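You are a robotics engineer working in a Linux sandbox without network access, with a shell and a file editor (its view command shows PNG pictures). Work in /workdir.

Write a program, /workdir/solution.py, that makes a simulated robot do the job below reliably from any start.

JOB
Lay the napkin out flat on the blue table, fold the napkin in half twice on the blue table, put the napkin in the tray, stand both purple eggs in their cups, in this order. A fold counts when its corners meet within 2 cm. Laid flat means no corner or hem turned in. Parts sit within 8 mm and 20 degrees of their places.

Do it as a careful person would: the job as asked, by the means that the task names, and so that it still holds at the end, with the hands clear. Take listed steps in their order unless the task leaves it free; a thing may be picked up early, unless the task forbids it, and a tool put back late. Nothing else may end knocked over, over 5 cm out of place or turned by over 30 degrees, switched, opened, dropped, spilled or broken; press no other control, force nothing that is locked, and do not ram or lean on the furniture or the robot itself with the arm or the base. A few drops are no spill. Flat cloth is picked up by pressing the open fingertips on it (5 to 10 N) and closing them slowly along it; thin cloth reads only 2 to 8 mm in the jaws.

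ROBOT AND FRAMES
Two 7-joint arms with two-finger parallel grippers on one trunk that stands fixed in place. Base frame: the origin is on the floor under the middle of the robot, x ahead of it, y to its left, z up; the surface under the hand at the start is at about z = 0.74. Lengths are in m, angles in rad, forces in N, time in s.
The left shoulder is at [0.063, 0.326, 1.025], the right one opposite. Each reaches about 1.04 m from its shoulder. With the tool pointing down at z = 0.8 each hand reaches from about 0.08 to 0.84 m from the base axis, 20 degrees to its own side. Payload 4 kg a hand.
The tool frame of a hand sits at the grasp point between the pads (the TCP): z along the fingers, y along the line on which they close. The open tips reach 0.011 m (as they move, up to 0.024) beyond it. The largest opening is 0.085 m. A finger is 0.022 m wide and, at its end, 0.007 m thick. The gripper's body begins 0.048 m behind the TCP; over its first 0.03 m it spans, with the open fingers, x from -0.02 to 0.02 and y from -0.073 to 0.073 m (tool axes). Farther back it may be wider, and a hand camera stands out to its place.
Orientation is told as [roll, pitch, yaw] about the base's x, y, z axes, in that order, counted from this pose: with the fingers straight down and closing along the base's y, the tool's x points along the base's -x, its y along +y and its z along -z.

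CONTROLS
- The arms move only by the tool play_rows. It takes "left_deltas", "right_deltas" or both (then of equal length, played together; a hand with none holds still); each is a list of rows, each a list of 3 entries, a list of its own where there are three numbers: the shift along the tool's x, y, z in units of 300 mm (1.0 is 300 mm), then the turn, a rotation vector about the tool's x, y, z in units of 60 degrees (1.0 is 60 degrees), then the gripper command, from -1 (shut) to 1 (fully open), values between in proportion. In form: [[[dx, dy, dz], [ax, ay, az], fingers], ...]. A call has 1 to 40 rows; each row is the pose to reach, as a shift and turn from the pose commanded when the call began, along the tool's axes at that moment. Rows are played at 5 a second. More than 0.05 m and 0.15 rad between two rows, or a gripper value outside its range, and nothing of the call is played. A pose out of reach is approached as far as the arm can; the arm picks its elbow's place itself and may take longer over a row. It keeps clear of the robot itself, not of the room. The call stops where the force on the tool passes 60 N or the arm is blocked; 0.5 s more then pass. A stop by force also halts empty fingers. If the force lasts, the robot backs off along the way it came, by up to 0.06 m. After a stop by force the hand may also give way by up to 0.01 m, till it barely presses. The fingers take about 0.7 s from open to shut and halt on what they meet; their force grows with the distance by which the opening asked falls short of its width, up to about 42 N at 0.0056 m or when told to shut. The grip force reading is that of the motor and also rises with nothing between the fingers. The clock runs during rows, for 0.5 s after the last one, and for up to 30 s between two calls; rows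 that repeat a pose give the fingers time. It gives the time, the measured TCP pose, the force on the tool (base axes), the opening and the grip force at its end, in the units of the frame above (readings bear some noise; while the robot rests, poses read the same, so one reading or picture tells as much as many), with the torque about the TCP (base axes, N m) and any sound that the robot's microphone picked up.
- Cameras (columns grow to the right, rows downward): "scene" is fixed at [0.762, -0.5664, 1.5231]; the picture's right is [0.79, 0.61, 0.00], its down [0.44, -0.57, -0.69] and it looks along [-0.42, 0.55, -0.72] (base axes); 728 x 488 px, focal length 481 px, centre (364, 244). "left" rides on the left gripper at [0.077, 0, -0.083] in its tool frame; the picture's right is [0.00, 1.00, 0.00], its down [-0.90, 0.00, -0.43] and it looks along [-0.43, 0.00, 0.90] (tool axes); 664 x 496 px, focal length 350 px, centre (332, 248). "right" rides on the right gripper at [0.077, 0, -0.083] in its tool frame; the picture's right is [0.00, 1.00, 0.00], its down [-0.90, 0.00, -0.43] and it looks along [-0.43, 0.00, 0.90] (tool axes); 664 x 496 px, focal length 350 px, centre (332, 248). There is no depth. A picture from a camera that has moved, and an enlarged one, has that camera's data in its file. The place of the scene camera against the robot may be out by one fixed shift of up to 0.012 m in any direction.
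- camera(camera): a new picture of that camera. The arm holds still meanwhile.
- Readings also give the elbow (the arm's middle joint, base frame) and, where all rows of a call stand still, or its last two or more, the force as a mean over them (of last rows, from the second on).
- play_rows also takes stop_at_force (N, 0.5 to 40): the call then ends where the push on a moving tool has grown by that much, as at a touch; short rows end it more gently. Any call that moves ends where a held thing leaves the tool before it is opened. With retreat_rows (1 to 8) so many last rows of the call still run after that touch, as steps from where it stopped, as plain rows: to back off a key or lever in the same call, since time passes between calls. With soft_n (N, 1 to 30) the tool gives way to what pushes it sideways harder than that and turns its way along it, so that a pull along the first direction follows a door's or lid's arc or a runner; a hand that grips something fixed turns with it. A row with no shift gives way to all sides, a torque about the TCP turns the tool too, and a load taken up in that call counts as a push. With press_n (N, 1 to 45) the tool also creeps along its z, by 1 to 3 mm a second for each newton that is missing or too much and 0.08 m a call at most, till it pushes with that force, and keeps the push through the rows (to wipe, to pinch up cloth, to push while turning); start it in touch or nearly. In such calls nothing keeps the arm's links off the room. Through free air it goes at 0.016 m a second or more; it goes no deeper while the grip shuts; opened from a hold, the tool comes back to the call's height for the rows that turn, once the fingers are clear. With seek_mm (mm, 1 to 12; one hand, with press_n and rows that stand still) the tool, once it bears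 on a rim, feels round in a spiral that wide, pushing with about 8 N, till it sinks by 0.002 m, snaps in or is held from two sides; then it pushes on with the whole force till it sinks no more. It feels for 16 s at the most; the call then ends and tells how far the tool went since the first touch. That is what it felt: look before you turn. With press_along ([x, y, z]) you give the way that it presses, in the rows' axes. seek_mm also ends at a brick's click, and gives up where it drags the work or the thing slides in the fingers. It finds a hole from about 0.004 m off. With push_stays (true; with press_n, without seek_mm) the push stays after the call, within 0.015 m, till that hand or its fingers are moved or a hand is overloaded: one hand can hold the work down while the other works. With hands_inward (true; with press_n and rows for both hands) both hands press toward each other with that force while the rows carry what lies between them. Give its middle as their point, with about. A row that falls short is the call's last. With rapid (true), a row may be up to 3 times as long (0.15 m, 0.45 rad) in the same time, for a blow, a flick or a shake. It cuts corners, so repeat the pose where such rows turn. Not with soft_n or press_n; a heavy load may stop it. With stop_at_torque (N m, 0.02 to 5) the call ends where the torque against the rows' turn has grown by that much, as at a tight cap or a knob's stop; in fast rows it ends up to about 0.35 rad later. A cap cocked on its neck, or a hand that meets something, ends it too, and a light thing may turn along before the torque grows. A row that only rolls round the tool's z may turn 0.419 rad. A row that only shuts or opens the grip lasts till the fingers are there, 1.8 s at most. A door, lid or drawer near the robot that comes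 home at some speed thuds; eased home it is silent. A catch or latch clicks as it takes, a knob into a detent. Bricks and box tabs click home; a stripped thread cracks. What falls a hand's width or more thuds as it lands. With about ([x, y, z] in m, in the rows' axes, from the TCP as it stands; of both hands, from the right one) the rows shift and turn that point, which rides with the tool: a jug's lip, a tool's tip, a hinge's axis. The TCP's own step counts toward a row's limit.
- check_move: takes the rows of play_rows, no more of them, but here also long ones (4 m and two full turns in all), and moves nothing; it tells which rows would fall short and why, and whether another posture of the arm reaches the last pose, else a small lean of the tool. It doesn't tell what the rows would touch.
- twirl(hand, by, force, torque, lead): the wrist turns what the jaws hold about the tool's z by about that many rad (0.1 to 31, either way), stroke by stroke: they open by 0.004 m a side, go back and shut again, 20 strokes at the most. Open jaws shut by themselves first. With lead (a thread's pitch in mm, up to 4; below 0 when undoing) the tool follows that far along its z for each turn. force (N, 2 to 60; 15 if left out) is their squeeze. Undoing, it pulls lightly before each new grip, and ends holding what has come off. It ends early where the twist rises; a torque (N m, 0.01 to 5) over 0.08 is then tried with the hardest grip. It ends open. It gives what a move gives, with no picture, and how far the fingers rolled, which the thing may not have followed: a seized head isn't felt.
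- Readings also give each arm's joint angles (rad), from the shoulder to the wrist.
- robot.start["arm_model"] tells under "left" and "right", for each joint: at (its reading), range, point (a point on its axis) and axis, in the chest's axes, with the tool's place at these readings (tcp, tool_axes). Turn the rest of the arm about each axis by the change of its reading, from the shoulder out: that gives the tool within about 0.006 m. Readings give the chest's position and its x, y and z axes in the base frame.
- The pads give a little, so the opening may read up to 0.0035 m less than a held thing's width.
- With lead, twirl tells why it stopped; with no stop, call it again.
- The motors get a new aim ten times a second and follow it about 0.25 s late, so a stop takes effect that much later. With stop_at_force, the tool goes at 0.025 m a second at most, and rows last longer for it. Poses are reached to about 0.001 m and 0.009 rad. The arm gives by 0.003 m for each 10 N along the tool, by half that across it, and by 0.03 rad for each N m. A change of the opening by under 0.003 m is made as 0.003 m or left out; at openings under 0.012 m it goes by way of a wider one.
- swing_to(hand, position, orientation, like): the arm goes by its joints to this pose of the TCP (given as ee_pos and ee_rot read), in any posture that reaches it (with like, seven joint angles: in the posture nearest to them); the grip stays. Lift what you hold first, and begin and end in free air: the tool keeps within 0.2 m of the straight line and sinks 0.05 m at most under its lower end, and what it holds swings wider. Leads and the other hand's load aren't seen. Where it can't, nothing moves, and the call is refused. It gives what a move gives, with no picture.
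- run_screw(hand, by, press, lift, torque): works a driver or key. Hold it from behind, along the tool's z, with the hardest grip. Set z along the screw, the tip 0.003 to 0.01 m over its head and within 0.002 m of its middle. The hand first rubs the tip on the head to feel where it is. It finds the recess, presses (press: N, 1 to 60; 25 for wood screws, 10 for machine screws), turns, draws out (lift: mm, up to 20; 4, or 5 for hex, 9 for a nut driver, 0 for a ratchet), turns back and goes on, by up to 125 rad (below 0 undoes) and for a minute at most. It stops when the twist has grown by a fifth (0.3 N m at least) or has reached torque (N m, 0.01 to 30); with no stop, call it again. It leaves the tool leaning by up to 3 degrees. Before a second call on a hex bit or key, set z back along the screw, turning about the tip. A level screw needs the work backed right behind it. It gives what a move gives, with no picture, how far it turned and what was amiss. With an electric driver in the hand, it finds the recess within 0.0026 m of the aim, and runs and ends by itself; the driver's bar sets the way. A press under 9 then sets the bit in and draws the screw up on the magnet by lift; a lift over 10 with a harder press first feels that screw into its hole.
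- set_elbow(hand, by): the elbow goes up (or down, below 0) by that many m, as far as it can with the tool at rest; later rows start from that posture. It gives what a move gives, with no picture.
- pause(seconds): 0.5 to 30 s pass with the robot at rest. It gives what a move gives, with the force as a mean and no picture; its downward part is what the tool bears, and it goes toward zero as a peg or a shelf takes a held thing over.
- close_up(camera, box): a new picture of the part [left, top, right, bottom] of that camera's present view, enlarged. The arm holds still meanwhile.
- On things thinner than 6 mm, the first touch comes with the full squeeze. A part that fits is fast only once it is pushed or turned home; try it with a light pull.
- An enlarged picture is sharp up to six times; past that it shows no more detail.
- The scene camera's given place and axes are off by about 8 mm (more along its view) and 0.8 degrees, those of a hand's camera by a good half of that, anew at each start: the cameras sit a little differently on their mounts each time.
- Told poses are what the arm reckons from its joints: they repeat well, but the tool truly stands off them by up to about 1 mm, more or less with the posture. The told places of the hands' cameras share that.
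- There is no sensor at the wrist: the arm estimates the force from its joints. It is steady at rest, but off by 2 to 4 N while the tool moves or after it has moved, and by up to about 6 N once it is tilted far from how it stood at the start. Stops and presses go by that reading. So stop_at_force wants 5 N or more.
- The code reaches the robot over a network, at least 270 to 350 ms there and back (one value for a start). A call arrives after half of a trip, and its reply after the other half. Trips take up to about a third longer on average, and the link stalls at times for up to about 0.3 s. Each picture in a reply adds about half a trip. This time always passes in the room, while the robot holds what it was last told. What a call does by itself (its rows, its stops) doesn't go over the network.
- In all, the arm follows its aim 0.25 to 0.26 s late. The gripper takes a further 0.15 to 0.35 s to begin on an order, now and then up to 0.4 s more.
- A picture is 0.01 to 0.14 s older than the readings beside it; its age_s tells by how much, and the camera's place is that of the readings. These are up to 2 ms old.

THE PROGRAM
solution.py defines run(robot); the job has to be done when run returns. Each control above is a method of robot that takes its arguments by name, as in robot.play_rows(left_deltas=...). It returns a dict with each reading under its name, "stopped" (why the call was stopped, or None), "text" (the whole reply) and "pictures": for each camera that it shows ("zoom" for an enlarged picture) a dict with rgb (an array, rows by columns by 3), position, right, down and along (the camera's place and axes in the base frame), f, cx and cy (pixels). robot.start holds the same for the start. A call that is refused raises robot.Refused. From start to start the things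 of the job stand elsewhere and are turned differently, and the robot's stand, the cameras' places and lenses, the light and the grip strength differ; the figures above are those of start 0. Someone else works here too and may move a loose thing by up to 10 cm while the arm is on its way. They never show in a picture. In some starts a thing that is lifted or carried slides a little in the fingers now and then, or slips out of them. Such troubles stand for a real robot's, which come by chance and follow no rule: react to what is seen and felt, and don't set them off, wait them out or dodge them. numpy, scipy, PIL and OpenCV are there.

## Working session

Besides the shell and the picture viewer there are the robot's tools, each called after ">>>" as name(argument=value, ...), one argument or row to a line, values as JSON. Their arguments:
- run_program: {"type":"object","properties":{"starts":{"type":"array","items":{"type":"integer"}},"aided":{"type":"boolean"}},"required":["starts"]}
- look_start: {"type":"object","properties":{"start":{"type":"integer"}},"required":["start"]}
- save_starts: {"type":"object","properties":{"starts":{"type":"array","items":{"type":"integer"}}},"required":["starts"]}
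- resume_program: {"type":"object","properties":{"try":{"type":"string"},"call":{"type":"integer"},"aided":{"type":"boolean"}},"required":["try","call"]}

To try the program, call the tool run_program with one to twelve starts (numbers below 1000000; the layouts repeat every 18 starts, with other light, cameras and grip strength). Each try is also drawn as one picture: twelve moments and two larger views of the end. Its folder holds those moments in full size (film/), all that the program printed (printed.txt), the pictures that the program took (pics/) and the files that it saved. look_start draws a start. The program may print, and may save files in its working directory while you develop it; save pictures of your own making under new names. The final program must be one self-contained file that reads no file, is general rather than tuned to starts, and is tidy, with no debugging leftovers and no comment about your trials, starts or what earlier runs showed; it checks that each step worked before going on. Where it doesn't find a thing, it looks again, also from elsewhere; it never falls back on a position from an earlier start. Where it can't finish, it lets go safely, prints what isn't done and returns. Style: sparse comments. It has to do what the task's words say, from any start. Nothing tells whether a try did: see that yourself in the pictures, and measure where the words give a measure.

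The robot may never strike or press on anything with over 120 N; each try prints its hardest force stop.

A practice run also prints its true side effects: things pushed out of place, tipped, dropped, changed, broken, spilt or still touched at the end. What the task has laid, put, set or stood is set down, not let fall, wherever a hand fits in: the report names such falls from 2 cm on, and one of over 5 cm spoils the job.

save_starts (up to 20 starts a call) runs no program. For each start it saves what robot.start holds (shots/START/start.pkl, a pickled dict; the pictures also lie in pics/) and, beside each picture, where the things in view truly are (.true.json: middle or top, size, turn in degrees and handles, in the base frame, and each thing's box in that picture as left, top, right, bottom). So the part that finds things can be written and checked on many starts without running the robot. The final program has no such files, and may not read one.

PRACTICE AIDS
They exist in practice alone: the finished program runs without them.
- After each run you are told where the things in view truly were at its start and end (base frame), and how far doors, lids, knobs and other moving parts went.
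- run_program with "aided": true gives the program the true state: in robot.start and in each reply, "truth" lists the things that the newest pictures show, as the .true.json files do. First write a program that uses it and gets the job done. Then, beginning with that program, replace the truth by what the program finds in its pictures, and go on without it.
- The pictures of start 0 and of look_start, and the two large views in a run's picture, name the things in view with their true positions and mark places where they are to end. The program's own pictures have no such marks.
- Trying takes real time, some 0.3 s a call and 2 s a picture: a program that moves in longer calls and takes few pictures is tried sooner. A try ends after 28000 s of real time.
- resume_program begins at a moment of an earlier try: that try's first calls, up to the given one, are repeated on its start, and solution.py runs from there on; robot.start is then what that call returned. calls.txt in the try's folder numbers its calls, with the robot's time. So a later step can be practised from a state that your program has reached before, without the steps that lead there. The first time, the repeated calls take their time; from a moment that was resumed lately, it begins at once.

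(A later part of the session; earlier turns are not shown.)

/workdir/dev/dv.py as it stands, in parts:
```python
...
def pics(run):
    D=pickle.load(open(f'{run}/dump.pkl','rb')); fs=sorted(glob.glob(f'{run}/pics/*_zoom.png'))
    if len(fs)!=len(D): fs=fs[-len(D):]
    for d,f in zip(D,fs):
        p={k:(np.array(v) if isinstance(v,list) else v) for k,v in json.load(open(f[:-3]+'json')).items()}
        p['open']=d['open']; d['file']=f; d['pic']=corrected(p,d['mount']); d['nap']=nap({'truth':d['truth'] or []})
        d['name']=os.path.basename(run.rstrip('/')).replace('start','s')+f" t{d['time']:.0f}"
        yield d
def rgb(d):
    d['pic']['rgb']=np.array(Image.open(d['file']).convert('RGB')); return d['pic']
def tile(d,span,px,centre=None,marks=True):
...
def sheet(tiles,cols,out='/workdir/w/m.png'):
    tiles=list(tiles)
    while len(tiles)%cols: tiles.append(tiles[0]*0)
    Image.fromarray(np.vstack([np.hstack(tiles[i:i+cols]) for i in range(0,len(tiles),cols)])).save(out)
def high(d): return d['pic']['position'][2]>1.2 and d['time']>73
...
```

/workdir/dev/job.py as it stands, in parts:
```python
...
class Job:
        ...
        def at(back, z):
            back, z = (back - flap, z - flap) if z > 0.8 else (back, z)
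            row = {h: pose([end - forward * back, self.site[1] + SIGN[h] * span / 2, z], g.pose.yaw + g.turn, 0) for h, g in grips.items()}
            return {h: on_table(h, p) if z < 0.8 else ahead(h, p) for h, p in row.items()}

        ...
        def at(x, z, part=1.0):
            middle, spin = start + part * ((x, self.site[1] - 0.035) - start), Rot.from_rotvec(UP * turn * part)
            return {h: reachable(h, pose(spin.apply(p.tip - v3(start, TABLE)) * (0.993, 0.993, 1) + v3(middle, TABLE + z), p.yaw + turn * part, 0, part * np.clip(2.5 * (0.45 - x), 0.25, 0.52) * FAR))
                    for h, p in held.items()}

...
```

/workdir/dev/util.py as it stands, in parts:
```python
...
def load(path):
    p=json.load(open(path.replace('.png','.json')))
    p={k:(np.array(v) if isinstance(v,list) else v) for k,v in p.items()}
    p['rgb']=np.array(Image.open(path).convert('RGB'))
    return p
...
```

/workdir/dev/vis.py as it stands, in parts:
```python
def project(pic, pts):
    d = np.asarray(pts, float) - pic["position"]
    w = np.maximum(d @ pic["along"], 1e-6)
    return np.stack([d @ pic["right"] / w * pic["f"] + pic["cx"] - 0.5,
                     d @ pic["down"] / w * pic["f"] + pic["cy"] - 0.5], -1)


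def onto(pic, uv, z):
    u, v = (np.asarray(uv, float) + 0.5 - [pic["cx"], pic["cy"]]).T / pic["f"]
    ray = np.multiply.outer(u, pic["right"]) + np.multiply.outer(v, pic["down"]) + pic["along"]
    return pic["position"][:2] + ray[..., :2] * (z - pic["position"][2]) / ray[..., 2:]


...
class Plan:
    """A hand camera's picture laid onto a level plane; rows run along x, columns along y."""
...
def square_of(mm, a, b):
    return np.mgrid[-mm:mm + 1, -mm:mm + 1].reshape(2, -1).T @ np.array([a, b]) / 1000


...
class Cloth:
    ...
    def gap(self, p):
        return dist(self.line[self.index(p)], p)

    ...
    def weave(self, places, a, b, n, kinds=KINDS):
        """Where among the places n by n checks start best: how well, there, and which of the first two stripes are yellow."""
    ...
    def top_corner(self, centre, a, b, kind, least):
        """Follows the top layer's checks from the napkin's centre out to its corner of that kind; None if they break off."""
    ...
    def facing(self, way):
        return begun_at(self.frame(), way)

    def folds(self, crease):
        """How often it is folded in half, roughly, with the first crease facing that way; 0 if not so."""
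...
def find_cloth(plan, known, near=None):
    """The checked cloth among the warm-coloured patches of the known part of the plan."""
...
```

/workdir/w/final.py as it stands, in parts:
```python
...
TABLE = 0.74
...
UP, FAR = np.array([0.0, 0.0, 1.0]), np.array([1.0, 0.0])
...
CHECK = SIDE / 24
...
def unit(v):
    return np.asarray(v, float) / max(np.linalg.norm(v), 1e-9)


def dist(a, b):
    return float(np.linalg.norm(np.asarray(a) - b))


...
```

```bash
cd /workdir/dev; cat dv.py; sed -n 1,119p vis.py; ls ../runs | sed 's/_start.*//' | uniq -c | tail -22
```

```text
import pickle, json, glob, os, sys
from PIL import Image
_d=os.path.dirname(os.path.abspath(__file__))
exec(open(_d+'/core.py').read()); exec(open(_d+'/vis.py').read())
def pics(run):
    D=pickle.load(open(f'{run}/dump.pkl','rb')); fs=sorted(glob.glob(f'{run}/pics/*_zoom.png'))
    if len(fs)!=len(D): fs=fs[-len(D):]
    for d,f in zip(D,fs):
        p={k:(np.array(v) if isinstance(v,list) else v) for k,v in json.load(open(f[:-3]+'json')).items()}
        p['open']=d['open']; d['file']=f; d['pic']=corrected(p,d['mount']); d['nap']=nap({'truth':d['truth'] or []})
        d['name']=os.path.basename(run.rstrip('/')).replace('start','s')+f" t{d['time']:.0f}"
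        yield d
def rgb(d):
    d['pic']['rgb']=np.array(Image.open(d['file']).convert('RGB')); return d['pic']
def tile(d,span,px,centre=None,marks=True):
    pic=rgb(d); T=d['nap']
    c=np.array(centre if centre is not None else T['centre'][:2] if T else onto(pic,[332,248],TABLE))
    pl=Plan(pic,c-span/2,c+span/2+span/px,0.741,span/px); im=np.ascontiguousarray(pl.rgb[:px,:px][::-1,::-1].clip(0,255).astype('u1'))
    if T and marks:
        for j,q in enumerate(T['own_corners']):
            rc=(np.array(q[:2])-pl.lo)/pl.res; P=(int(px-1-rc[1]),int(px-1-rc[0]))
            cv2.circle(im,P,2,(255,0,0),-1); cv2.putText(im,f"{j}",(P[0]+3,P[1]),0,0.4,(255,0,0),1)
    cv2.putText(im,d['name']+(f" {T['lies_open']}" if T else '')+' '+d['tag'],(2,11),0,0.4,(255,255,255),1)
    return im
def sheet(tiles,cols,out='/workdir/w/m.png'):
    tiles=list(tiles)
    while len(tiles)%cols: tiles.append(tiles[0]*0)
    Image.fromarray(np.vstack([np.hstack(tiles[i:i+cols]) for i in range(0,len(tiles),cols)])).save(out)
def high(d): return d['pic']['position'][2]>1.2 and d['time']>73
if __name__=='__main__':
    cols,span,px=int(sys.argv[1]),float(sys.argv[2]),int(sys.argv[3]); cond=sys.argv[4]
    sheet([tile(d,span,px) for r in sys.argv[5:] for d in pics(r) if eval(cond,globals(),dict(d=d,t=d['time'],tag=d['tag']))][:60],cols)


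def project(pic, pts):
    d = np.asarray(pts, float) - pic["position"]
    w = np.maximum(d @ pic["along"], 1e-6)
    return np.stack([d @ pic["right"] / w * pic["f"] + pic["cx"] - 0.5,
                     d @ pic["down"] / w * pic["f"] + pic["cy"] - 0.5], -1)


def onto(pic, uv, z):
    u, v = (np.asarray(uv, float) + 0.5 - [pic["cx"], pic["cy"]]).T / pic["f"]
    ray = np.multiply.outer(u, pic["right"]) + np.multiply.outer(v, pic["down"]) + pic["along"]
    return pic["position"][:2] + ray[..., :2] * (z - pic["position"][2]) / ray[..., 2:]


def corrected(pic, mount):
    told = np.stack([pic["right"], pic["down"], pic["along"]], 1)
    right, down, along = (told @ Rot.from_rotvec(mount[:3]).as_matrix()).T
    return dict(pic, position=pic["position"] + told @ mount[3:], right=right, down=down, along=along)


class Plan:
    """A hand camera's picture laid onto a level plane; rows run along x, columns along y."""

    def __init__(self, pic, lo, hi, z, res=0.001):
        self.lo, self.res = np.array(lo, float), res
        self.grid = np.stack(np.meshgrid(np.arange(lo[0], hi[0], res), np.arange(lo[1], hi[1], res), indexing="ij"), -1)
        u, v = project(pic, np.insert(self.grid, 2, z, -1)).astype(np.float32).transpose(2, 0, 1)
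        self.rgb = cv2.remap(pic["rgb"], u, v, cv2.INTER_LINEAR).astype(np.float32)
        rows, cols = pic["rgb"].shape[:2]
        fingers = np.interp(abs(u - pic["cx"]) / pic["f"], *FINGERS) if pic.get("open", True) else 0.05
        self.seen = (u > 0) & (v > 0) & (u < cols - 1) & (v < rows - 1) & ((v - pic["cy"]) / pic["f"] < fingers)
        r, _, b = cv2.GaussianBlur(self.rgb, (0, 0), 0.7).transpose(2, 0, 1)
        self.warm = (r - b) / (r + b + 8)

    def xy(self, rc):
        return self.lo + np.asarray(rc, float) * self.res

    def at(self, img, xy):
        return ndimage.map_coordinates(img, np.moveaxis((xy - self.lo) / self.res, -1, 0), np.float32, order=1)

    def disc(self, across):
        n = int(across / self.res) | 1
        return cv2.getStructuringElement(cv2.MORPH_ELLIPSE, (n, n))

    def opened(self, mask, across):
        return cv2.morphologyEx(mask.astype(np.uint8), cv2.MORPH_OPEN, self.disc(across)) > 0

    def blobs(self, mask, least):
        n, labels, stats, _ = cv2.connectedComponentsWithStats(mask.astype(np.uint8))
        return [labels == i for i in sorted(range(1, n), key=lambda i: -stats[i, 4]) if stats[i, 4] * self.res ** 2 > least]


def find_tray(pic):
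    """Middle of the tray and the direction of its long side."""
    plan = Plan(pic, (0.1, -0.6), (0.9, 0.3), RIM, 0.002)
    wood = plan.seen & (plan.warm > 0.15) & (plan.rgb[..., 0] > 0.95 * plan.rgb[..., 1])
    pieces = plan.blobs(plan.opened(wood, 0.03), 0.001)
    for n in range(1, len(pieces) + 1):
        box = cv2.boxPoints(cv2.minAreaRect(plan.grid[np.any(pieces[:n], 0)].astype(np.float32))).astype(float)
        short, long = sorted((box[1] - box[0], box[2] - box[1]), key=np.linalg.norm)
        if dist([np.linalg.norm(long), np.linalg.norm(short)], TRAY) < 0.02:
            return box.mean(0), unit(long) * np.sign(long[0])
    return None


def find_edge(pic, tray):
    """How far ahead the blue table begins, beside the tray; None if that is not in the picture."""
    plan = Plan(pic, tray + (-0.4, 0.14), tray + (0, 0.3), TABLE)
    r, _, b = plan.rgb.transpose(2, 0, 1)
    first = int(np.median(plan.opened(plan.seen & (b > 1.2 * r) & (b > 0.55 * np.median(b[-100:])), 0.015).argmax(0)))
    return plan.xy((first, 0))[0] if first > 3 and plan.seen[first - 3].mean() > 0.5 else None


def find_rims(pic, near, within):
    """Middles of what look like cups' rims, the plainest first."""
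    plan = Plan(pic, near - within - 0.07, near + within + 0.07, CUP_TOP)
    blue = np.log(cv2.GaussianBlur(plan.rgb[..., 2], (0, 0), 0.8) + 10)

    def ring(way, r):
        return np.roll(blue, tuple(np.rint(-way * r / plan.res).astype(int)), (0, 1))

    def exact(middle):
        radii = CUP_R + np.arange(-0.003, 0.003, 0.0001)
        ridge = sum(w * plan.at(blue, middle + WAYS[:, None] * (radii + d)[:, None]) for w, d in ((2, 0), (-1, 0.003), (-1, -0.003)))
        rim = middle + WAYS * radii[ridge.argmax(1), None]
        return optimize.least_squares(lambda c: np.linalg.norm(rim - c[:2], axis=1) - c[2], [*middle, CUP_R],
                                      loss="soft_l1", f_scale=0.0003).x[:2]

    score = sum(np.clip(ring(w, CUP_R) - np.maximum(ring(w, CUP_R - 0.004), ring(w, CUP_R + 0.004)), -0.05, 0.1) for w in WAYS) / 32
    score[cv2.erode(plan.seen.astype(np.uint8), plan.disc(0.056), borderValue=0) == 0] = 0
    peaks = np.argwhere((score == ndimage.maximum_filter(score, 15)) & (score > 0.015))
    return [exact(plan.xy(p)) for p in sorted(peaks, key=lambda p: -score[tuple(p)])[:6]]


def find_cups(pic, near, within, eggs=()):
    """Middles of the two cups, the left one first; a cup may be hidden under one of the eggs."""
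    places = find_rims(pic, near, within) + [egg[:2] for egg in eggs]
    pairs = (np.array([p, q]) for i, p in enumerate(places) for q in places[:i] if abs(dist(p, q) - CUP_GAP) < 0.006)
    return next((pair[np.argsort(-pair[:, 1])] for pair in pairs), None)


def calibrate(views):
    """Mount errors of the hand cameras from views (hand, picture, the cups in it); also the cups and the misfit."""
    pixels = [project(pic, np.insert(cups, 2, CUP_TOP, 1)) for _, pic, cups in views]

    def misfit(x):
        mount, cups = dict(zip(HANDS, x[:12].reshape(2, 6))), x[12:].reshape(2, 2)
        off = [onto(corrected(pic, mount[h]), uv, CUP_TOP) - cups for (h, pic, _), uv in zip(views, pixels)]
        return np.concatenate([np.ravel([(d.mean(0) / 0.001, (d[0] - d[1]) / 0.0004) for d in off]),
                               x[:12] / np.tile([0.015] * 3 + [0.008] * 3, 2)])

    fit = optimize.least_squares(misfit, np.r_[np.zeros(12), views[-1][2].ravel()], loss="soft_l1", x_scale=0.01)
    return dict(zip(HANDS, fit.x[:12].reshape(2, 6))), fit.x[12:].reshape(2, 2), abs(fit.fun[:-12]).max()


def fit_line(pts):
    middle = pts.mean(0)
    _, s, axes = np.linalg.svd(pts - middle, full_matrices=False)
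      1 065
      1 066
     12 067
     12 068
     12 069
     12 070
     12 071
     12 072
      1 073
      1 074
      1 075
     12 076
     12 077
     12 078
     12 079
     12 080
     12 081
     12 082
     12 083
      3 084
     12 085
     12 086
```

```bash
cd /workdir/dev; cat > t48.py <<'E'
from dv import *
out=[]
for r in sorted(sum([glob.glob(f'../runs/{n:03d}*') for n in (77,78,79,80,81,82,83,85,86)],[])):
    if not os.path.exists(r+'/dump.pkl'): continue
    kind=None
    try: ds=list(pics(r))
    except Exception as e: print(r,e); continue
    for d in ds:
        T=d['nap']
        if not T: continue
        c=np.array(T['centre'][:2])
        if d['tag']=='pressed' and T['lies_open']>0.9:
            pl=Plan(rgb(d),c-0.3,c+0.3,0.741); cl=find_cloth(pl,pl.seen&(abs(pl.grid-c).max(2)<0.205))
            try: kind=cl.kind()
            except Exception: kind=None
        if d['tag']=='folded' and T['lies_open']<0.32 and kind is not None:
            C=np.array(T['own_corners'])
            out.append(dict(d=dict(d,truth=None),kind=kind,C=C,gap=max(dist(p,q) for p in C for q in C),gxy=max(dist(p[:2],q[:2]) for p in C for q in C)))
            out[-1]['d']['pic'].pop('rgb',None)
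pickle.dump(out,open('../w/f2set.pkl','wb'))
print(len(out), sorted(round(1000*o['gap']) for o in out))
E
time python t48.py
```

```text
125 [7, 7, 8, 8, 8, 9, 9, 10, 10, 11, 11, 11, 11, 11, 12, 12, 12, 13, 13, 13, 13, 13, 13, 14, 14, 14, 14, 14, 15, 15, 15, 16, 16, 16, 16, 16, 16, 16, 17, 17, 17, 18, 18, 18, 18, 18, 18, 19, 20, 20, 20, 20, 21, 22, 23, 23, 23, 24, 25, 25, 27, 27, 27, 28, 28, 28, 28, 29, 29, 31, 31, 32, 32, 32, 32, 32, 33, 33, 33, 33, 34, 34, 35, 36, 37, 37, 38, 38, 38, 39, 40, 41, 42, 42, 44, 45, 46, 46, 48, 51, 52, 60, 61, 61, 62, 63, 70, 70, 72, 75, 78, 103, 114, 126, 126, 133, 135, 148, 150, 159, 161, 163, 194, 194, 312]
real	0m16.067s
user	0m14.534s
sys	0m1.532s
```

```bash
cd /workdir/dev; cat > t49.py <<'E'
from dv import *
S=pickle.load(open('../w/f2set.pkl','rb'))
S=[o for o in S if o['gap']<0.047 and int(o['d']['name'][:3])>=82]
S.sort(key=lambda o:o['gap'])
print(len(S))
tiles=[]
for o in S:
    d=o['d']; C=o['C']; c=np.median(C[:,:2],0)+(0.03,-0.03)
    span,px=0.13,190
    pl=Plan(rgb(d),c-span/2,c+span/2+span/px,0.741,span/px); im=np.ascontiguousarray(pl.rgb[:px,:px][::-1,::-1].clip(0,255).astype('u1'))
    for j,col in zip(np.argsort(C[:,2]),((0,0,255),(0,255,0),(255,0,255),(255,0,0))):
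        q=onto(d['pic'],project(d['pic'],C[j]),0.741)
        rc=(q-pl.lo)/pl.res; cv2.circle(im,(int(px-1-rc[1]),int(px-1-rc[0])),2,col,-1)
    cv2.putText(im,f"{d['name'][1:7]} {1000*o['gap']:.0f}/{1000*o['gxy']:.0f} z{1000*(C[:,2].max()-TABLE):.0f}",(2,11),0,0.4,(0,0,0),1)
    tiles.append(im)
sheet(tiles,8)
E
python t49.py
```

```text
46
```

View /workdir/w/m.png

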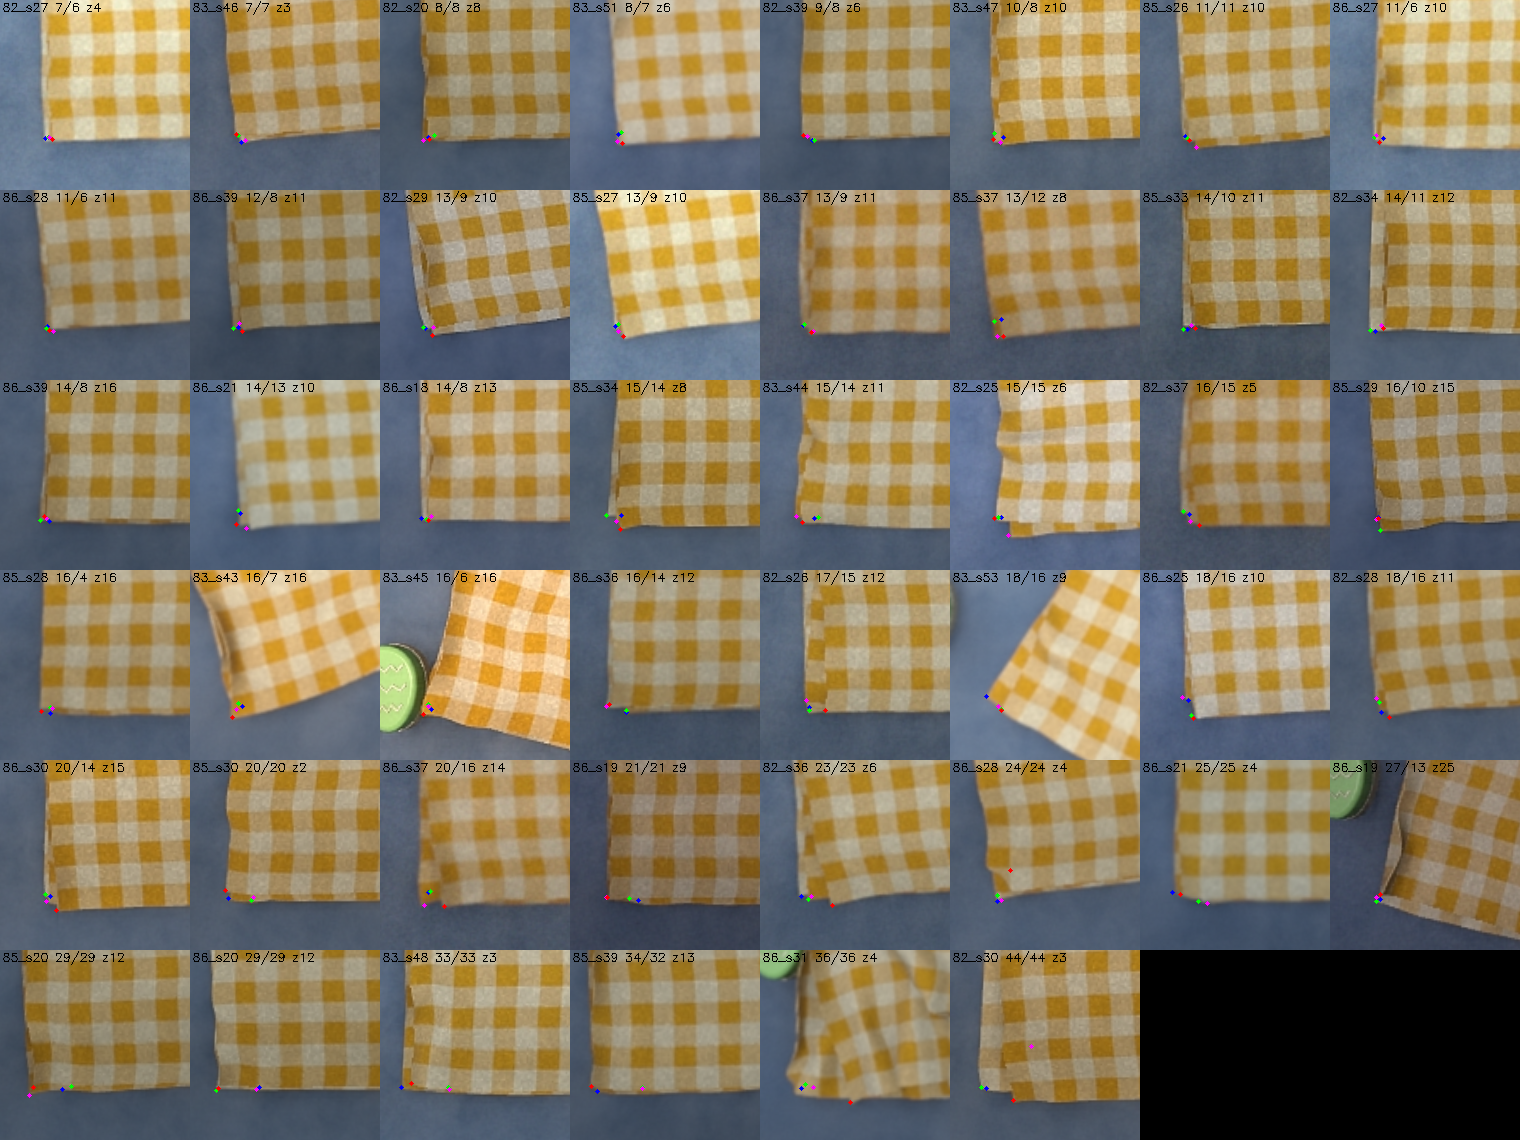

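```bash
cd /workdir/dev; cat > t50.py <<'E'
from dv import *
log=lambda *a:None
S=pickle.load(open('../w/f2set.pkl','rb'))
S=[o for o in S if o['gap']<0.047]
S.sort(key=lambda o:o['gap'])
for o in S:
    d=o['d']; C=o['C']; c=np.array(d['nap']['centre'][:2])
    pl=Plan(rgb(d),c-0.2,c+0.2,0.741); cl=find_cloth(pl,pl.seen&(abs(pl.grid-c).max(2)<0.125))
    if cl.folds(FAR)!=2: print(d['name'],round(1000*o['gap']),'nofold'); continue
    f=cl.facing(FAR); a=unit(f[1]-f[0]); b=unit(f[2]+f[3]-f[0]-f[1]); i,j=o['kind']
    top=cl.top_corner(f[0],a,b,(i,j),0.645)
    sides=np.linalg.norm(np.roll(f,-1,0)-f,axis=1)
    a2=unit(f[2]-f[3]); b2=unit(f[3]-f[0])
    es=[]
    for n in (2,5,8):
        m,p,_=cl.weave(f[0]+CHECK*(2*a+n*b2)+square_of(13,a,b2),a,b2,3,[(i,(j+n)%2)])
        q=p+1.5*CHECK*b2
        line=q-np.arange(0,0.07,0.00025)[:,None]*a
        on=pl.at(cl.mask.astype('f4'),line)>0.5
        es.append(on.sum()*0.25-2000*CHECK)
    al=np.sort((C[:,:2]-f[2])@a)*1000
    print(d['name'][:11],f"{1000*o['gap']:3.0f}",np.rint(al).astype(int),np.rint(sides*1000).astype(int),np.round(es,1),top is not None and np.rint(1000*np.array([a,b])@(top-f[2])).astype(int),round(min(cl.chain),2),round(1000*cl.gap(f[2])))
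E
python t50.py
```

```text
082_s27 t21   7 [-8 -6 -5 -2] [178 180 179 178] [12.5 11.5 11.8] [-6 -1] 0.97 3
083_s46 t27   7 [-9 -5 -4 -3] [180 179 180 179] [ 13.8  13.2 -11.5] [-2 -4] 0.98 5
082_s20 t22   8 [-7 -5 -3  0] [177 185 181 174] [14.2 14.2 14.2] [-2 -3] 0.98 2
083_s51 t41   8 [-4 -3 -1  0] [178 184 183 178] [-12.2 -12.8 -12.2] [-2 -3] 0.94 2
081_s39 t21   8 [-4 -4 -2 -1] [180 183 179 180] [-12.8  13.8  13.8] [-2  0] 0.98 1
081_s29 t30   9 [-2 -2 -1  1] [182 181 180 178] [-13.2  14.5  13. ] [-2 -2] 0.98 1
082_s39 t28   9 [-9 -7 -5 -3] [177 180 180 178] [-12.2 -12.5 -11.5] [-1 -3] 0.99 4
080_s37 t20  10 [-7 -3 -3  0] [181 185 178 185] [13.8 12.2 10.8] False 0.54 4
083_s47 t31  10 [-8 -8 -3 -2] [182 181 184 178] [-12.5  14.5 -13.2] [-6  0] 0.98 2
085_s26 t33  11 [-9 -6 -3 -1] [177 187 179 176] [14.2 10.8 12.5] [-3 -8] 0.98 8
086_s27 t22  11 [-8 -8 -4 -2] [177 183 180 178] [14. 11. 13.] [-5 -1] 0.95 6
086_s28 t58  11 [-7 -5 -1 -1] [181 180 180 179] [-12.2  13.5  14. ] [-4 -1] 0.98 2
081_s27 t21  11 [-9 -3 -2 -1] [181 189 179 179] [-12.2 -12.8 -12. ] [-2 -5] 0.94 3
080_s30 t34  11 [-11  -6  -3  -3] [179 183 180 185] [13.8 12.8 11.5] [-8  0] 0.97 4
077_s36 t24  12 [-10  -6  -5   0] [166 185 182 180] [13.5 11.5 13.5] [-6  1] 0.94 5
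086_s39 t24  12 [-10  -8  -5  -2] [177 179 181 179] [12.  10.8 10.8] [-7  0] 0.99 3
081_s37 t23  12 [-13 -12  -8  -1] [181 185 179 180] [-12.2 -12.8  14. ] [-5 -1] 0.93 7
080_s34 t26  13 [-10  -3  -2   2] [180 188 179 180] [12.8 13.8  8.8] [-10  -3] 0.99 5
080_s20 t20  13 [-10  -8  -3   1] [178 179 176 181] [13.5 10.8  8.8] [-7 -1] 0.98 4
082_s29 t28  13 [-11 -10  -3  -2] [178 184 184 174] [13.8 14.2 12.2] [-9 -7] 0.98 8
085_s27 t21  13 [-7 -3 -2  1] [180 184 178 179] [-12.2 -12.5  14. ] [-2  1] 0.96 3
086_s37 t21  13 [-11 -11  -4  -3] [178 183 180 177] [12.2 10.2 10.2] [-8 -1] 0.98 5
085_s37 t22  13 [-11  -8  -6  -3] [180 189 180 177] [-12.5 -13.2 -12.2] [-6  0] 0.87 3
085_s33 t35  14 [-10  -6  -3   0] [178 180 182 178] [13.2 13.8 13.2] [-7 -2] 0.99 3
082_s34 t32  14 [-13 -11  -5  -2] [179 179 183 178] [10.5  9.8  8. ] [-12  -2] 0.99 2
086_s39 t50  14 [-6 -5 -5  1] [178 180 182 178] [ 13.2  14.2 -12.8] [-3 -3] 0.99 2
086_s21 t47  14 [-7 -1  0  0] [180 186 183 180] [-12.2 -12.   13.2] [-7 -1] 0.97 2
086_s18 t22  14 [-9 -9 -5 -1] [176 180 180 179] [11.2 10.  11.8] [-6 -1] 0.98 4
085_s34 t26  15 [-9 -8 -6  2] [179 185 184 178] [-13.2  14.   13. ] [-6  0] 0.96 5
083_s44 t31  15 [-16 -13  -7  -2] [179 183 184 176] [-11.  -12.  -13.5] [-4 -1] 0.98 4
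082_s25 t27  15 [-5  0  2  4] [179 192 178 176] [-11.5  14.   13.8] [  1 -12] 0.93 6
082_s37 t31  16 [-17 -10  -9  -5] [177 188 187 179] [13.  14.5 12.8] [-13  -2] 0.96 9
081_s22 t46  16 [-8 -7 -1  2] [180 190 176 180] [-13.   14.5  12.2] [-4 -6] 0.92 5
085_s29 t24  16 [-5 -4 -2 -1] [180 184 178 178] [-12.8  14.  -12.2] [-3 -4] 0.95 2
085_s28 t20  16 [-9 -7 -7 -5] [180 187 182 178] [-13.  -12.5 -12.2] [-1 -6] 0.98 5
083_s43 t365 16 nofold
083_s45 t33  16 [-38 -36 -34 -33] [162 188 205 173] [ 13.5 -13.2  13.5] [-30  -5] 0.69 12
086_s36 t53  16 [-15 -15  -6  -2] [180 182 180 175] [-13.5 -12.2 -11.8] [-3 -6] 0.97 5
082_s26 t24  17 [-17  -5  -4  -3] [179 180 180 177] [8.2 4.8 4. ] [-15  -1] 0.98 3
080_s28 t20  17 [-15 -14 -11   2] [179 181 187 183] [-12.5  11.5  10.8] [-12  -1] 0.9 5
081_s28 t24  17 [-18  -6  -4  -3] [179 187 179 180] [13.5 11.   7.8] [-14   0] 0.91 8
080_s26 t24  18 [-10  -4  -1   0] [181 192 181 180] [-13.   14.8  11.5] [-8 -4] 0.99 6
083_s53 t281 18 nofold
086_s25 t55  18 [-6 -3 -1  3] [180 191 183 178] [-12.2 -12.5  14. ] [-5 -3] 0.98 6
079_s36 t24  18 [-13 -13  -6   1] [182 178 179 181] [-13.   14.   12.8] [-2 -2] 0.99 3
082_s28 t21  18 [-14  -6  -5  -3] [179 188 179 178] [14.  13.5 13. ] [-8 -1] 0.88 6
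079_s27 t21  18 [-10 -10  -7   3] [180 179 177 179] [14.  12.8 11.8] [-6 -2] 0.98 7
081_s30 t30  19 [-14 -12  -4   4] [180 180 175 180] [-10.8  14.  -12.2] [ 0 -8] 0.9 6
086_s30 t30  20 [-11  -3  -2   1] [181 188 185 180] [-13.5 -11.2  12.8] [-8 -1] 0.99 6
085_s30 t23  20 [-19 -18  -2   0] [179 179 181 178] [-12.5 -11.2  -9. ] [-1 -6] 0.98 3
077_s40 t28  20 [-9 -9 -4 -3] [179 164 181 165] [13.5 14.5 12.8] [-3 -4] 0.91 5
086_s37 t58  20 [-21  -9  -7  -6] [178 188 187 180] [-12.  -12.   13.5] [-15   0] 0.9 2
086_s19 t21  21 [-22 -16  -3  -1] [182 183 182 176] [-10.8 -10.8  -9.5] [-2 -6] 0.98 5
077_s36 t23  22 [-15  -2  -1   0] [169 183 178 181] [-12.5  13.8  13.8] False 0.57 3
082_s36 t19  23 [-22  -8  -5  -1] [178 182 180 176] [13.5  9.2  7. ] [-17   1] 0.86 6
077_s39 t22  23 [-16  -3  -1   7] [176 160 173 183] [-11.5   9.8  10.8] False 0.56 2
077_s34 t28  23 [-24 -23 -20  -2] [158 167 197 173] [-13.2  14.8  11.8] False 0.42 11
086_s28 t22  24 [-14  -6  -3  -2] [180 179 177 178] [12.8 13.  14.5] [ 1 -5] 0.9 2
078_s35 t35  25 [-27 -20 -12  -6] [176 176 190 181] [-10.8  -6.8  -5.8] [ -5 -12] 0.88 12
086_s21 t21  25 [-25 -19  -7  -1] [179 181 187 178] [-11.5 -11.2 -11. ] [-5 -4] 0.97 7
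080_s29 t26  27 [-27 -23  -8  -4] [191 190 188 178] [ 0.5 -2.5 -3.8] [-1 -4] 0.98 5
086_s19 t59  27 [-11  -3  -2  -1] [180 185 170 171] [ 15.  -12.8 -14. ] [  7 -13] 0.86 6
081_s25 t23  27 [-20 -11  -8   5] [176 188 185 177] [13.   8.5  6.2] [-19  -2] 0.94 13
077_s41 t20  28 [-26 -14  -4  -3] [172 176 178 184] [10.2  8.2  7.2] False 0.47 4
079_s34 t20  28 [-20 -16 -12   1] [176 177 185 181] [12.2 10.  10.8] [-14  -4] 0.94 12
077_s30 t17  28 [-15 -12  -2  -2] [170 178 178 180] [-11.8 -12.   13.8] False 0.24 4
080_s27 t33  28 [-22 -22   3   4] [192 179 185 182] [-0.2 -1.2 -1.2] [-23  -3] 0.97 2
085_s20 t21  29 [-33 -27 -10  -5] [188 184 191 177] [-3.  -5.  -4.2] [-5 -7] 0.96 4
086_s20 t55  29 [-30 -29  -5  -1] [192 181 192 179] [-1.5 -2.5 -2.2] [-1 -3] 0.97 4
077_s40 t26  31 [-15  -4  -3  -3] [180 164 176 166] [ 13.2  14.2 -14. ] False -0.08 3
077_s41 t21  31 [-14 -10  -3   6] [172 177 178 185] [10.2  9.2  8. ] [-10  -2] 0.9 5
077_s33 t25  32 [-26 -12  -9   3] [181 183 187 180] [14.2 12.2 14.2] [-10   0] 0.99 10
080_s36 t20  32 [-30 -24   0   1] [198 183 182 180] [ 0.8 -2.5 -5.5] [-28  -1] 0.98 0
081_s36 t30  32 [-30 -29  -2   2] [194 182 191 181] [1.2 1.8 0. ] [-30  -1] 0.98 1
079_s28 t22  32 [-32 -30 -17   0] [191 177 191 182] [-2.8 -4.  -2.2] [-6  0] 0.93 3
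080_s33 t31  32 [-32 -16 -15  -1] [178 181 188 177] [13.2 10.2  0. ] False 0.57 7
077_s33 t23  33 [-17 -14   1  11] [168 180 178 180] [12.8 11.2 12. ] [-4  1] 0.67 7
081_s26 t37  33 [-22 -13 -12  -8] [191 203 180 182] [ -6.8 -11.5  14.2] False 0.55 12
080_s33 t27  33 [-32 -16 -14   0] [179 181 183 177] [13.5 10.5 -5. ] False 0.36 7
083_s48 t26  33 [-35 -34  -9  -2] [190 182 195 177] [ 0.5 -1.2 -0.2] [-7 -6] 0.93 5
078_s33 t29  34 [-30 -22 -14   0] [176 186 192 179] [ 14.2  13.8 -12.2] [-13 -15] 0.97 17
085_s39 t22  34 [-40 -40  -9  -8] [182 185 199 177] [1.5 1.2 2. ] [-32  -6] 0.98 9
078_s36 t25  35 [-32 -27 -15  -5] [176 189 188 184] [-11.2 -12.2  -7.2] [ -4 -20] 0.67 21
086_s31 t284 36 nofold
077_s34 t27  37 [-30 -14  -5  -2] [166 166 178 172] [-12.5  14.2  11.2] False 0.51 5
077_s38 t21  37 [-27 -18  -6  -2] [170 164 181 170] [-11.  -11.5 -12.5] False 0.18 4
077_s38 t22  38 [-30 -15 -11  -6] [160 171 186 170] [-11.5 -12.5 -12.5] False 0.19 6
078_s23 t34  38 [-18  -7   2   3] [180 187 182 166] [ 13.8 -11.2  -9.2] False -0.28 7
079_s30 t23  38 [-32 -29 -17   2] [185 177 194 179] [-10.5 -12.2 -12. ] [-14  -8] 0.97 16
078_s26 t20  39 [-30 -26 -10   2] [178 190 188 180] [-12.5 -11.8 -10. ] [ -7 -19] 0.96 21
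078_s34 t28  40 [-32 -29 -10  -4] [179 182 193 170] [-9.5 -5.  -3.5] [ -3 -27] 0.98 26
078_s30 t27  41 [-39 -38  -3  -1] [193 181 191 181] [0.2 0.5 0.8] [-27 -10] 0.98 7
077_s37 t174 42 nofold
079_s26 t22  42 [-34 -31  -3   1] [196 183 189 181] [1.2 0.8 0.5] [-27 -14] 0.97 8
082_s30 t32  44 [-37 -26  -6  -3] [178 188 186 179] [9.2 7.8 4. ] [-22  -3] 0.85 11
077_s35 t32  45 [-36  -8  -4  -2] [156 183 169 182] [-8.2 -8.2 -9.8] False -0.44 1
077_s37 t188 46 nofold
079_s37 t19  46 [-48 -46 -16  -3] [187 180 205 177] [-4.8 -5.  -3. ] [-15  -4] 0.98 8
```

```bash
cd /workdir/dev; cat > t51.py <<'E'
from dv import *
tiles=[]
for s,which in ((36,0),(20,1),(31,0),(19,0),(21,0),(39,0)):
    ds=list(pics(f'../runs/086_start{s}'))
    groups=[]
    for i,d in enumerate(ds):
        if d['tag']=='mid':
            if ds[i-1]['tag']!='mid': groups.append([i-1])
            groups[-1].append(i)
    g=groups[which]
    c=np.array(ds[g[0]]['nap']['centre'][:2])+(0,0.07)
    for k in (g[1],g[-1]):
        im=np.array(Image.open(ds[k]['file']).convert('RGB').resize((400,300))); cv2.putText(im,ds[k]['name'],(2,11),0,0.4,(255,255,255),1); tiles.append(im)
    t=tile(ds[g[-1]+1],0.45,300,c); tiles.append(np.pad(t,((0,0),(0,100),(0,0))))
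tiles=[np.vstack(tiles[i:i+3]) for i in range(0,18,3)]
im=np.hstack(tiles); Image.fromarray(im).resize((1920,720)).save('/workdir/w/m.png')
E
python t51.py; grep -n "^1[5-9][0-9]\|^2[0-9][0-9]" ../runs/086_start36/calls.txt | head -0; grep -n "" ../runs/086_start36/calls.txt | sed -n 1,3p | cut -c1-200
```

```text
1:1 8.8 s swing_to
2:2 17.9 s swing_to
3:3 20.0 s play_rows
```

View /workdir/w/m.png

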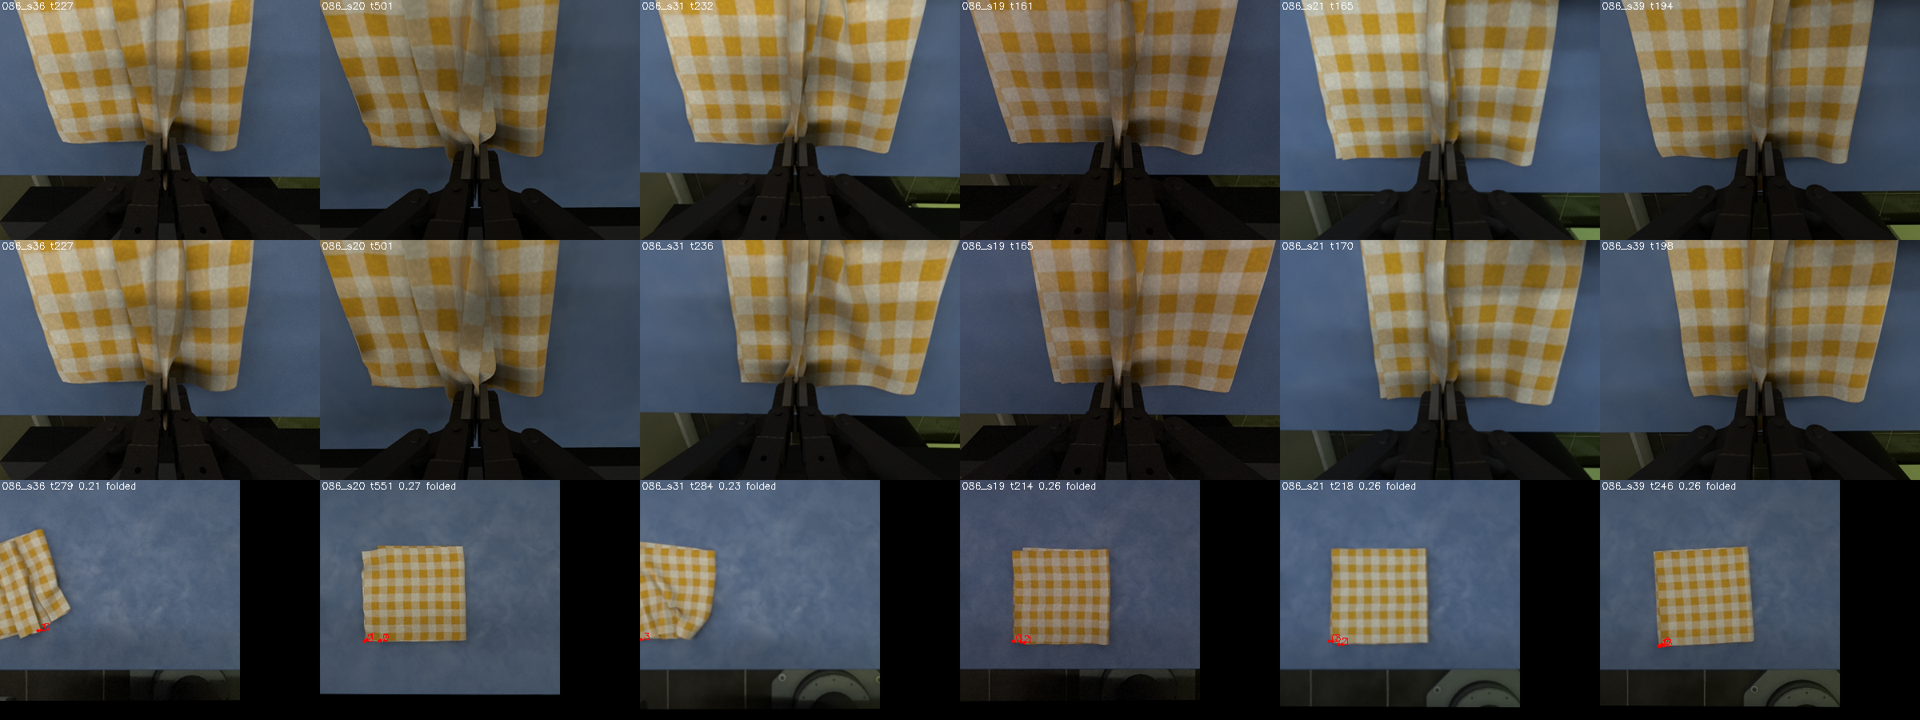

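```bash
cd /workdir/dev; python - <<'E'
from dv import *
tiles=[]
for s,t0 in ((18,225),(27,228),(30,312),(31,290)):
    ds=[d for d in pics(f'../runs/086_start{s}') if d['time']>t0 and high(d)]
    row=[tile(d,0.7,230,np.array(ds[0]['nap']['centre'][:2]) if ds[0]['nap'] else None) for d in ds[:8]]
    tiles+=row+[row[0]*0]*(8-len(row))
sheet(tiles,8)
E
grep -E "CYCLE|overview|REDO|laid|CRASH" ../runs/086_start27/log.txt | tail -8 | cut -c1-200
```

```text
CYCLE w-1 0.239 [0.6116, 0.4497] C [0.4018, 0.3351] -
  laid 308.0 -1 0.239 True False
overview 314.6 0.42 top 0.779 [224, 79, 130, 311] z [1, 1, 31, 35] area 0.434  c2k0:0.66(7,-3) c1k2:0.65(-12,-36) c2k0:0.58(46,36)
CYCLE w1 0.225 [0.4453, 0.3851] - [0.5746, 0.2202] C
overview 339.0 0.42 top 0.786 [227, 78, 138, 306] z [1, 1, 46, 17] area 0.431  c3k1:0.71(-6,3) c1k2:0.65(-7,-37) c2k0:0.55(51,32)
overview 341.6 0.42 top 0.786 [227, 78, 138, 306] z [1, 1, 46, 17] area 0.431  c3k1:0.70(-6,3) c1k2:0.68(-7,-37) c2k0:0.61(52,32)
REDO 341.6
CRASH Traceback (most recent call last):
```

View /workdir/w/m.png

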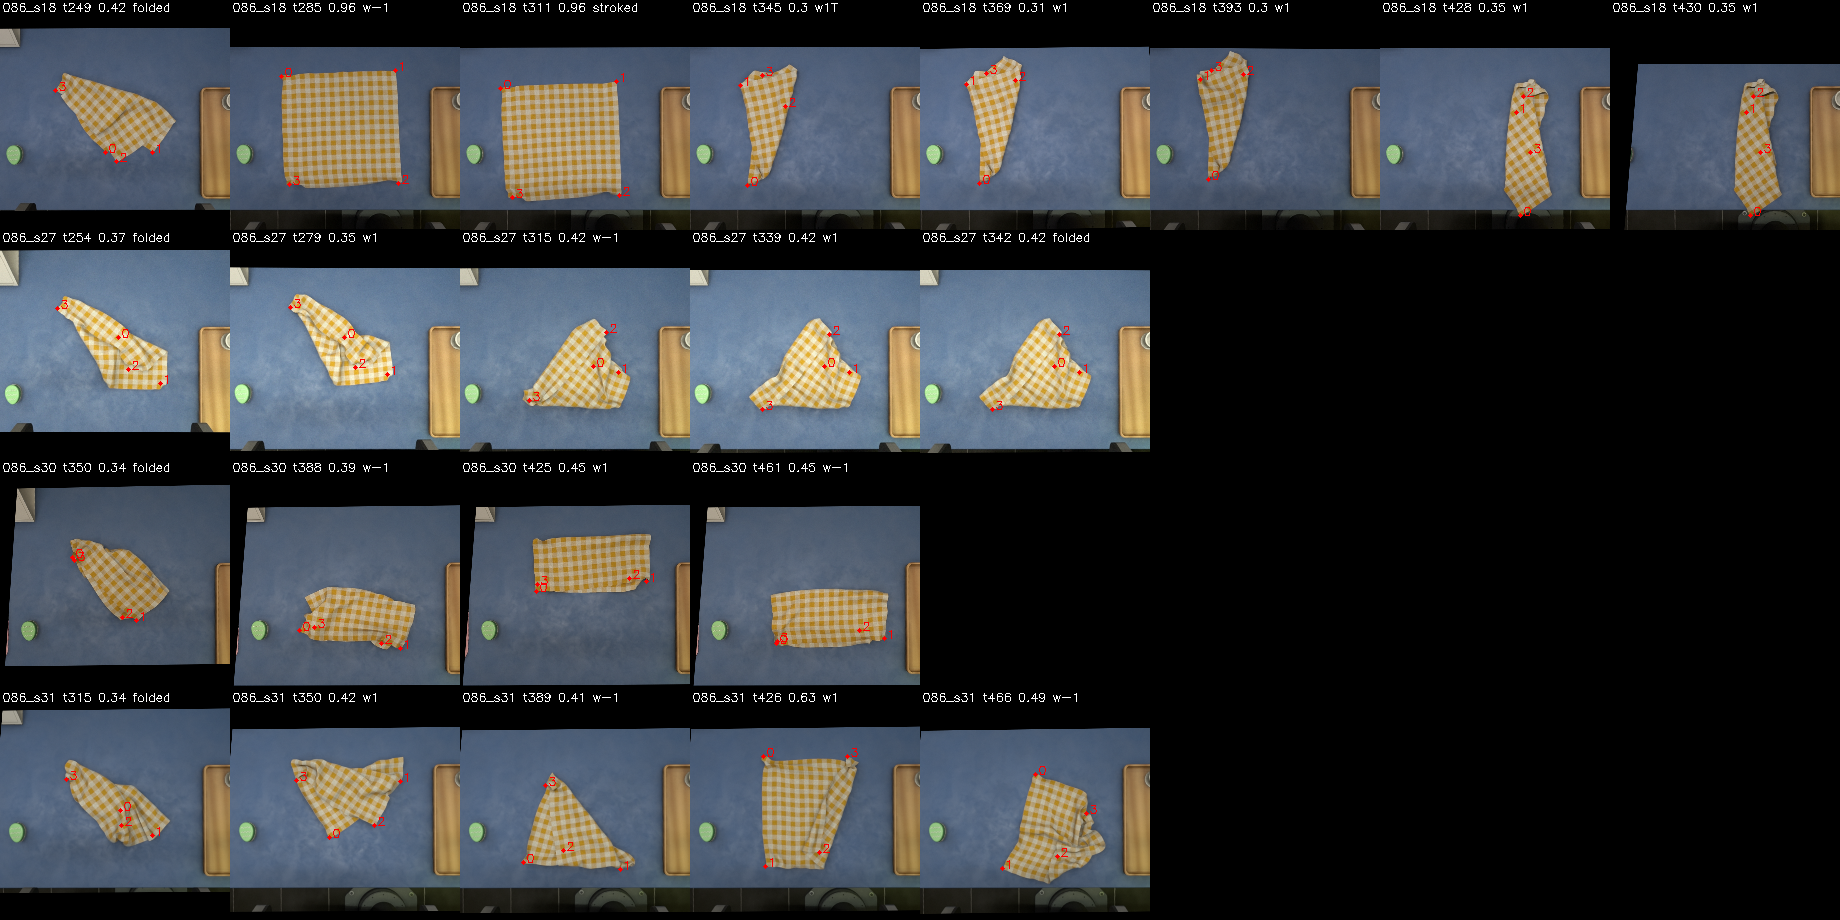

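```bash
cd /workdir/runs; for d in 083* 085* 086*; do echo $d $(stat -c '%y' $d/pics/000_left.png | cut -c12-19) $(stat -c '%y' $d/log.txt | cut -c12-19) $(stat -c '%y' $d/film.png | cut -c12-19) $(tail -1 $d/calls.txt); done; sed -n 205,262p ../dev/core.py
```

```text
083_start42 00:00:00 03:41:30 00:00:00 74 172.4 s play_rows
083_start43 00:00:00 03:46:47 00:00:00 144 367.6 s play_rows
083_start44 00:00:00 03:50:08 00:00:00 209 486.2 s play_rows
083_start45 00:00:00 03:46:39 00:00:00 135 335.7 s play_rows
083_start46 00:00:00 03:49:25 00:00:00 220 508.0 s play_rows
083_start47 00:00:00 03:49:51 00:00:00 206 491.0 s play_rows
083_start48 00:00:00 03:49:13 00:00:00 229 505.1 s play_rows
083_start49 00:00:00 03:51:31 00:00:00 189 467.6 s play_rows
083_start50 00:00:00 03:52:09 00:00:00 237 539.0 s play_rows
083_start51 00:00:00 03:51:30 00:00:00 178 476.2 s play_rows
083_start52 00:00:00 03:50:47 00:00:00 232 525.6 s play_rows
083_start53 00:00:00 03:44:42 00:00:00 111 283.9 s play_rows
085_start20 00:00:00 04:14:22 00:00:00 78 213.0 s close_up
085_start25 00:00:00 04:16:22 00:00:00 93 258.2 s close_up
085_start26 00:00:00 04:18:03 00:00:00 130 333.8 s close_up
085_start27 00:00:00 04:14:52 00:00:00 78 218.5 s close_up
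085_start28 00:00:00 04:14:50 00:00:00 78 209.2 s close_up
085_start29 00:00:00 04:15:48 00:00:00 91 246.9 s close_up
085_start30 00:00:00 04:16:04 00:00:00 81 237.4 s close_up
085_start33 00:00:00 04:17:52 00:00:00 123 355.7 s close_up
085_start34 00:00:00 04:16:11 00:00:00 94 266.7 s close_up
085_start36 00:00:00 04:14:10 00:00:00 69 186.4 s close_up
085_start37 00:00:00 04:15:07 00:00:00 82 225.0 s close_up
085_start39 00:00:00 04:15:08 00:00:00 82 227.3 s close_up
086_start18 00:00:00 04:43:59 00:00:00 161 434.5 s close_up
086_start19 00:00:00 04:51:13 00:00:00 221 598.5 s close_up
086_start20 00:00:00 04:50:57 00:00:00 201 551.3 s close_up
086_start21 00:00:00 04:46:15 00:00:00 174 479.4 s close_up
086_start25 00:00:00 04:50:19 00:00:00 201 555.1 s close_up
086_start27 00:00:00 04:39:05 00:00:00 123 342.0 s close_up
086_start28 00:00:00 04:51:02 00:00:00 215 588.0 s close_up
086_start30 00:00:00 04:45:32 00:00:00 158 461.6 s close_up
086_start31 00:00:00 04:46:14 00:00:00 166 466.0 s close_up
086_start36 00:00:00 04:47:04 00:00:00 191 538.5 s close_up
086_start37 00:00:00 04:51:11 00:00:00 217 586.7 s close_up
086_start39 00:00:00 04:47:50 00:00:00 187 503.5 s close_up
            if self.reply["stopped"] or any(dist(self.at[h].tip, p.tip) > 0.015 for h, p in part[-1].items()) and short:
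                return False
            if rows:
                rows = between(self.at, rows[0]) + rows[1:]
        return True

    def route(self, *legs):
        """Rows through the legs, each a dict of poses by hand, or that with a step and a least number of rows."""
        rows, now = [], self.at
        for leg in legs:
            goal, *pace = leg if isinstance(leg, tuple) else (leg,)
            rows += between(now, goal, *pace)
            now = goal
        return rows

    def go(self, *legs, **kw):
        return self.play(self.route(*legs), **kw)

    def way_to(self, goals, height):
        """Legs up, across and down to the goals."""
        up = {h: reachable(h, self.at[h].but(tip=v3(self.at[h].tip, max(self.at[h].tip[2], height)))) for h in goals}
        over = {h: reachable(h, p.but(tip=v3(p.tip, max(p.tip[2], height)))) for h, p in goals.items()}
        return [leg for leg, end in ((up, self.at), (over, goals)) if any(dist(leg[h].tip, end[h].tip) > 1e-6 for h in goals)] + [goals]

    def travel(self, goals, *then, height=0.85):
        return self.go(*self.way_to(goals, height), *then)

    def can(self, *legs):
        rows = self.route(*legs)
        text = self.robot.check_move(**self.deltas(rows[::-math.ceil(len(rows) / 40)][::-1]))["text"]
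        log("  can", text[:200])  #D
        return "every row is in reach" in text

    def shot(self, hand, box=ZOOM):
        self.seen = self.robot.close_up(camera=hand, box=box)
        pic = dict(self.seen["pictures"]["zoom"], open=self.width(hand) > 0.08)
        DUMP.append(dict(hand=hand, time=self.reply["time"], mount=self.mount[hand], truth=self.seen.get("truth"), open=pic["open"], tag=TAG[0]))  #D
        return corrected(pic, self.mount[hand])

    def straighten(self, hand):
        """Brings an arm that has wandered into an odd posture back into the usual one."""
        joints = self.reply[hand + "_joint angles"]
        log("  joints", hand, joints, self.reply[hand + "_elbow"])  #D
        if joints[5] < 0 or not -0.5 < joints[1] < 1.1 or abs(joints[2]) > 1.8 or abs(joints[4]) > 1.5:
            p = self.at[hand]
            self.travel({hand: pose([0.45, p.tip[1], 1.02], fit_yaw(hand, [0.45, p.tip[1]], PI, 0, 2 * PI), OPEN)}, height=0.95)
            self.swing(hand, self.at[hand])

    def swing(self, hand, p):
        rpy = Rot.from_matrix(p.rot @ FLIP).as_euler("xyz")
        try:
            self.reply = self.robot.swing_to(hand=hand, position=p.tcp.tolist(), orientation=rpy.tolist(), like=POSTURE[hand])
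        except self.robot.Refused as e:
            log("refused", hand, str(e))  #D
            return self.go({hand: p})
        self.at[hand] = p.but(width=self.at[hand].width)
        self.at[hand] = self.measured(hand)
        log("swing", hand, self.reply["time"], self.reply[hand + "_joint angles"], self.reply["stopped"])  #D
```

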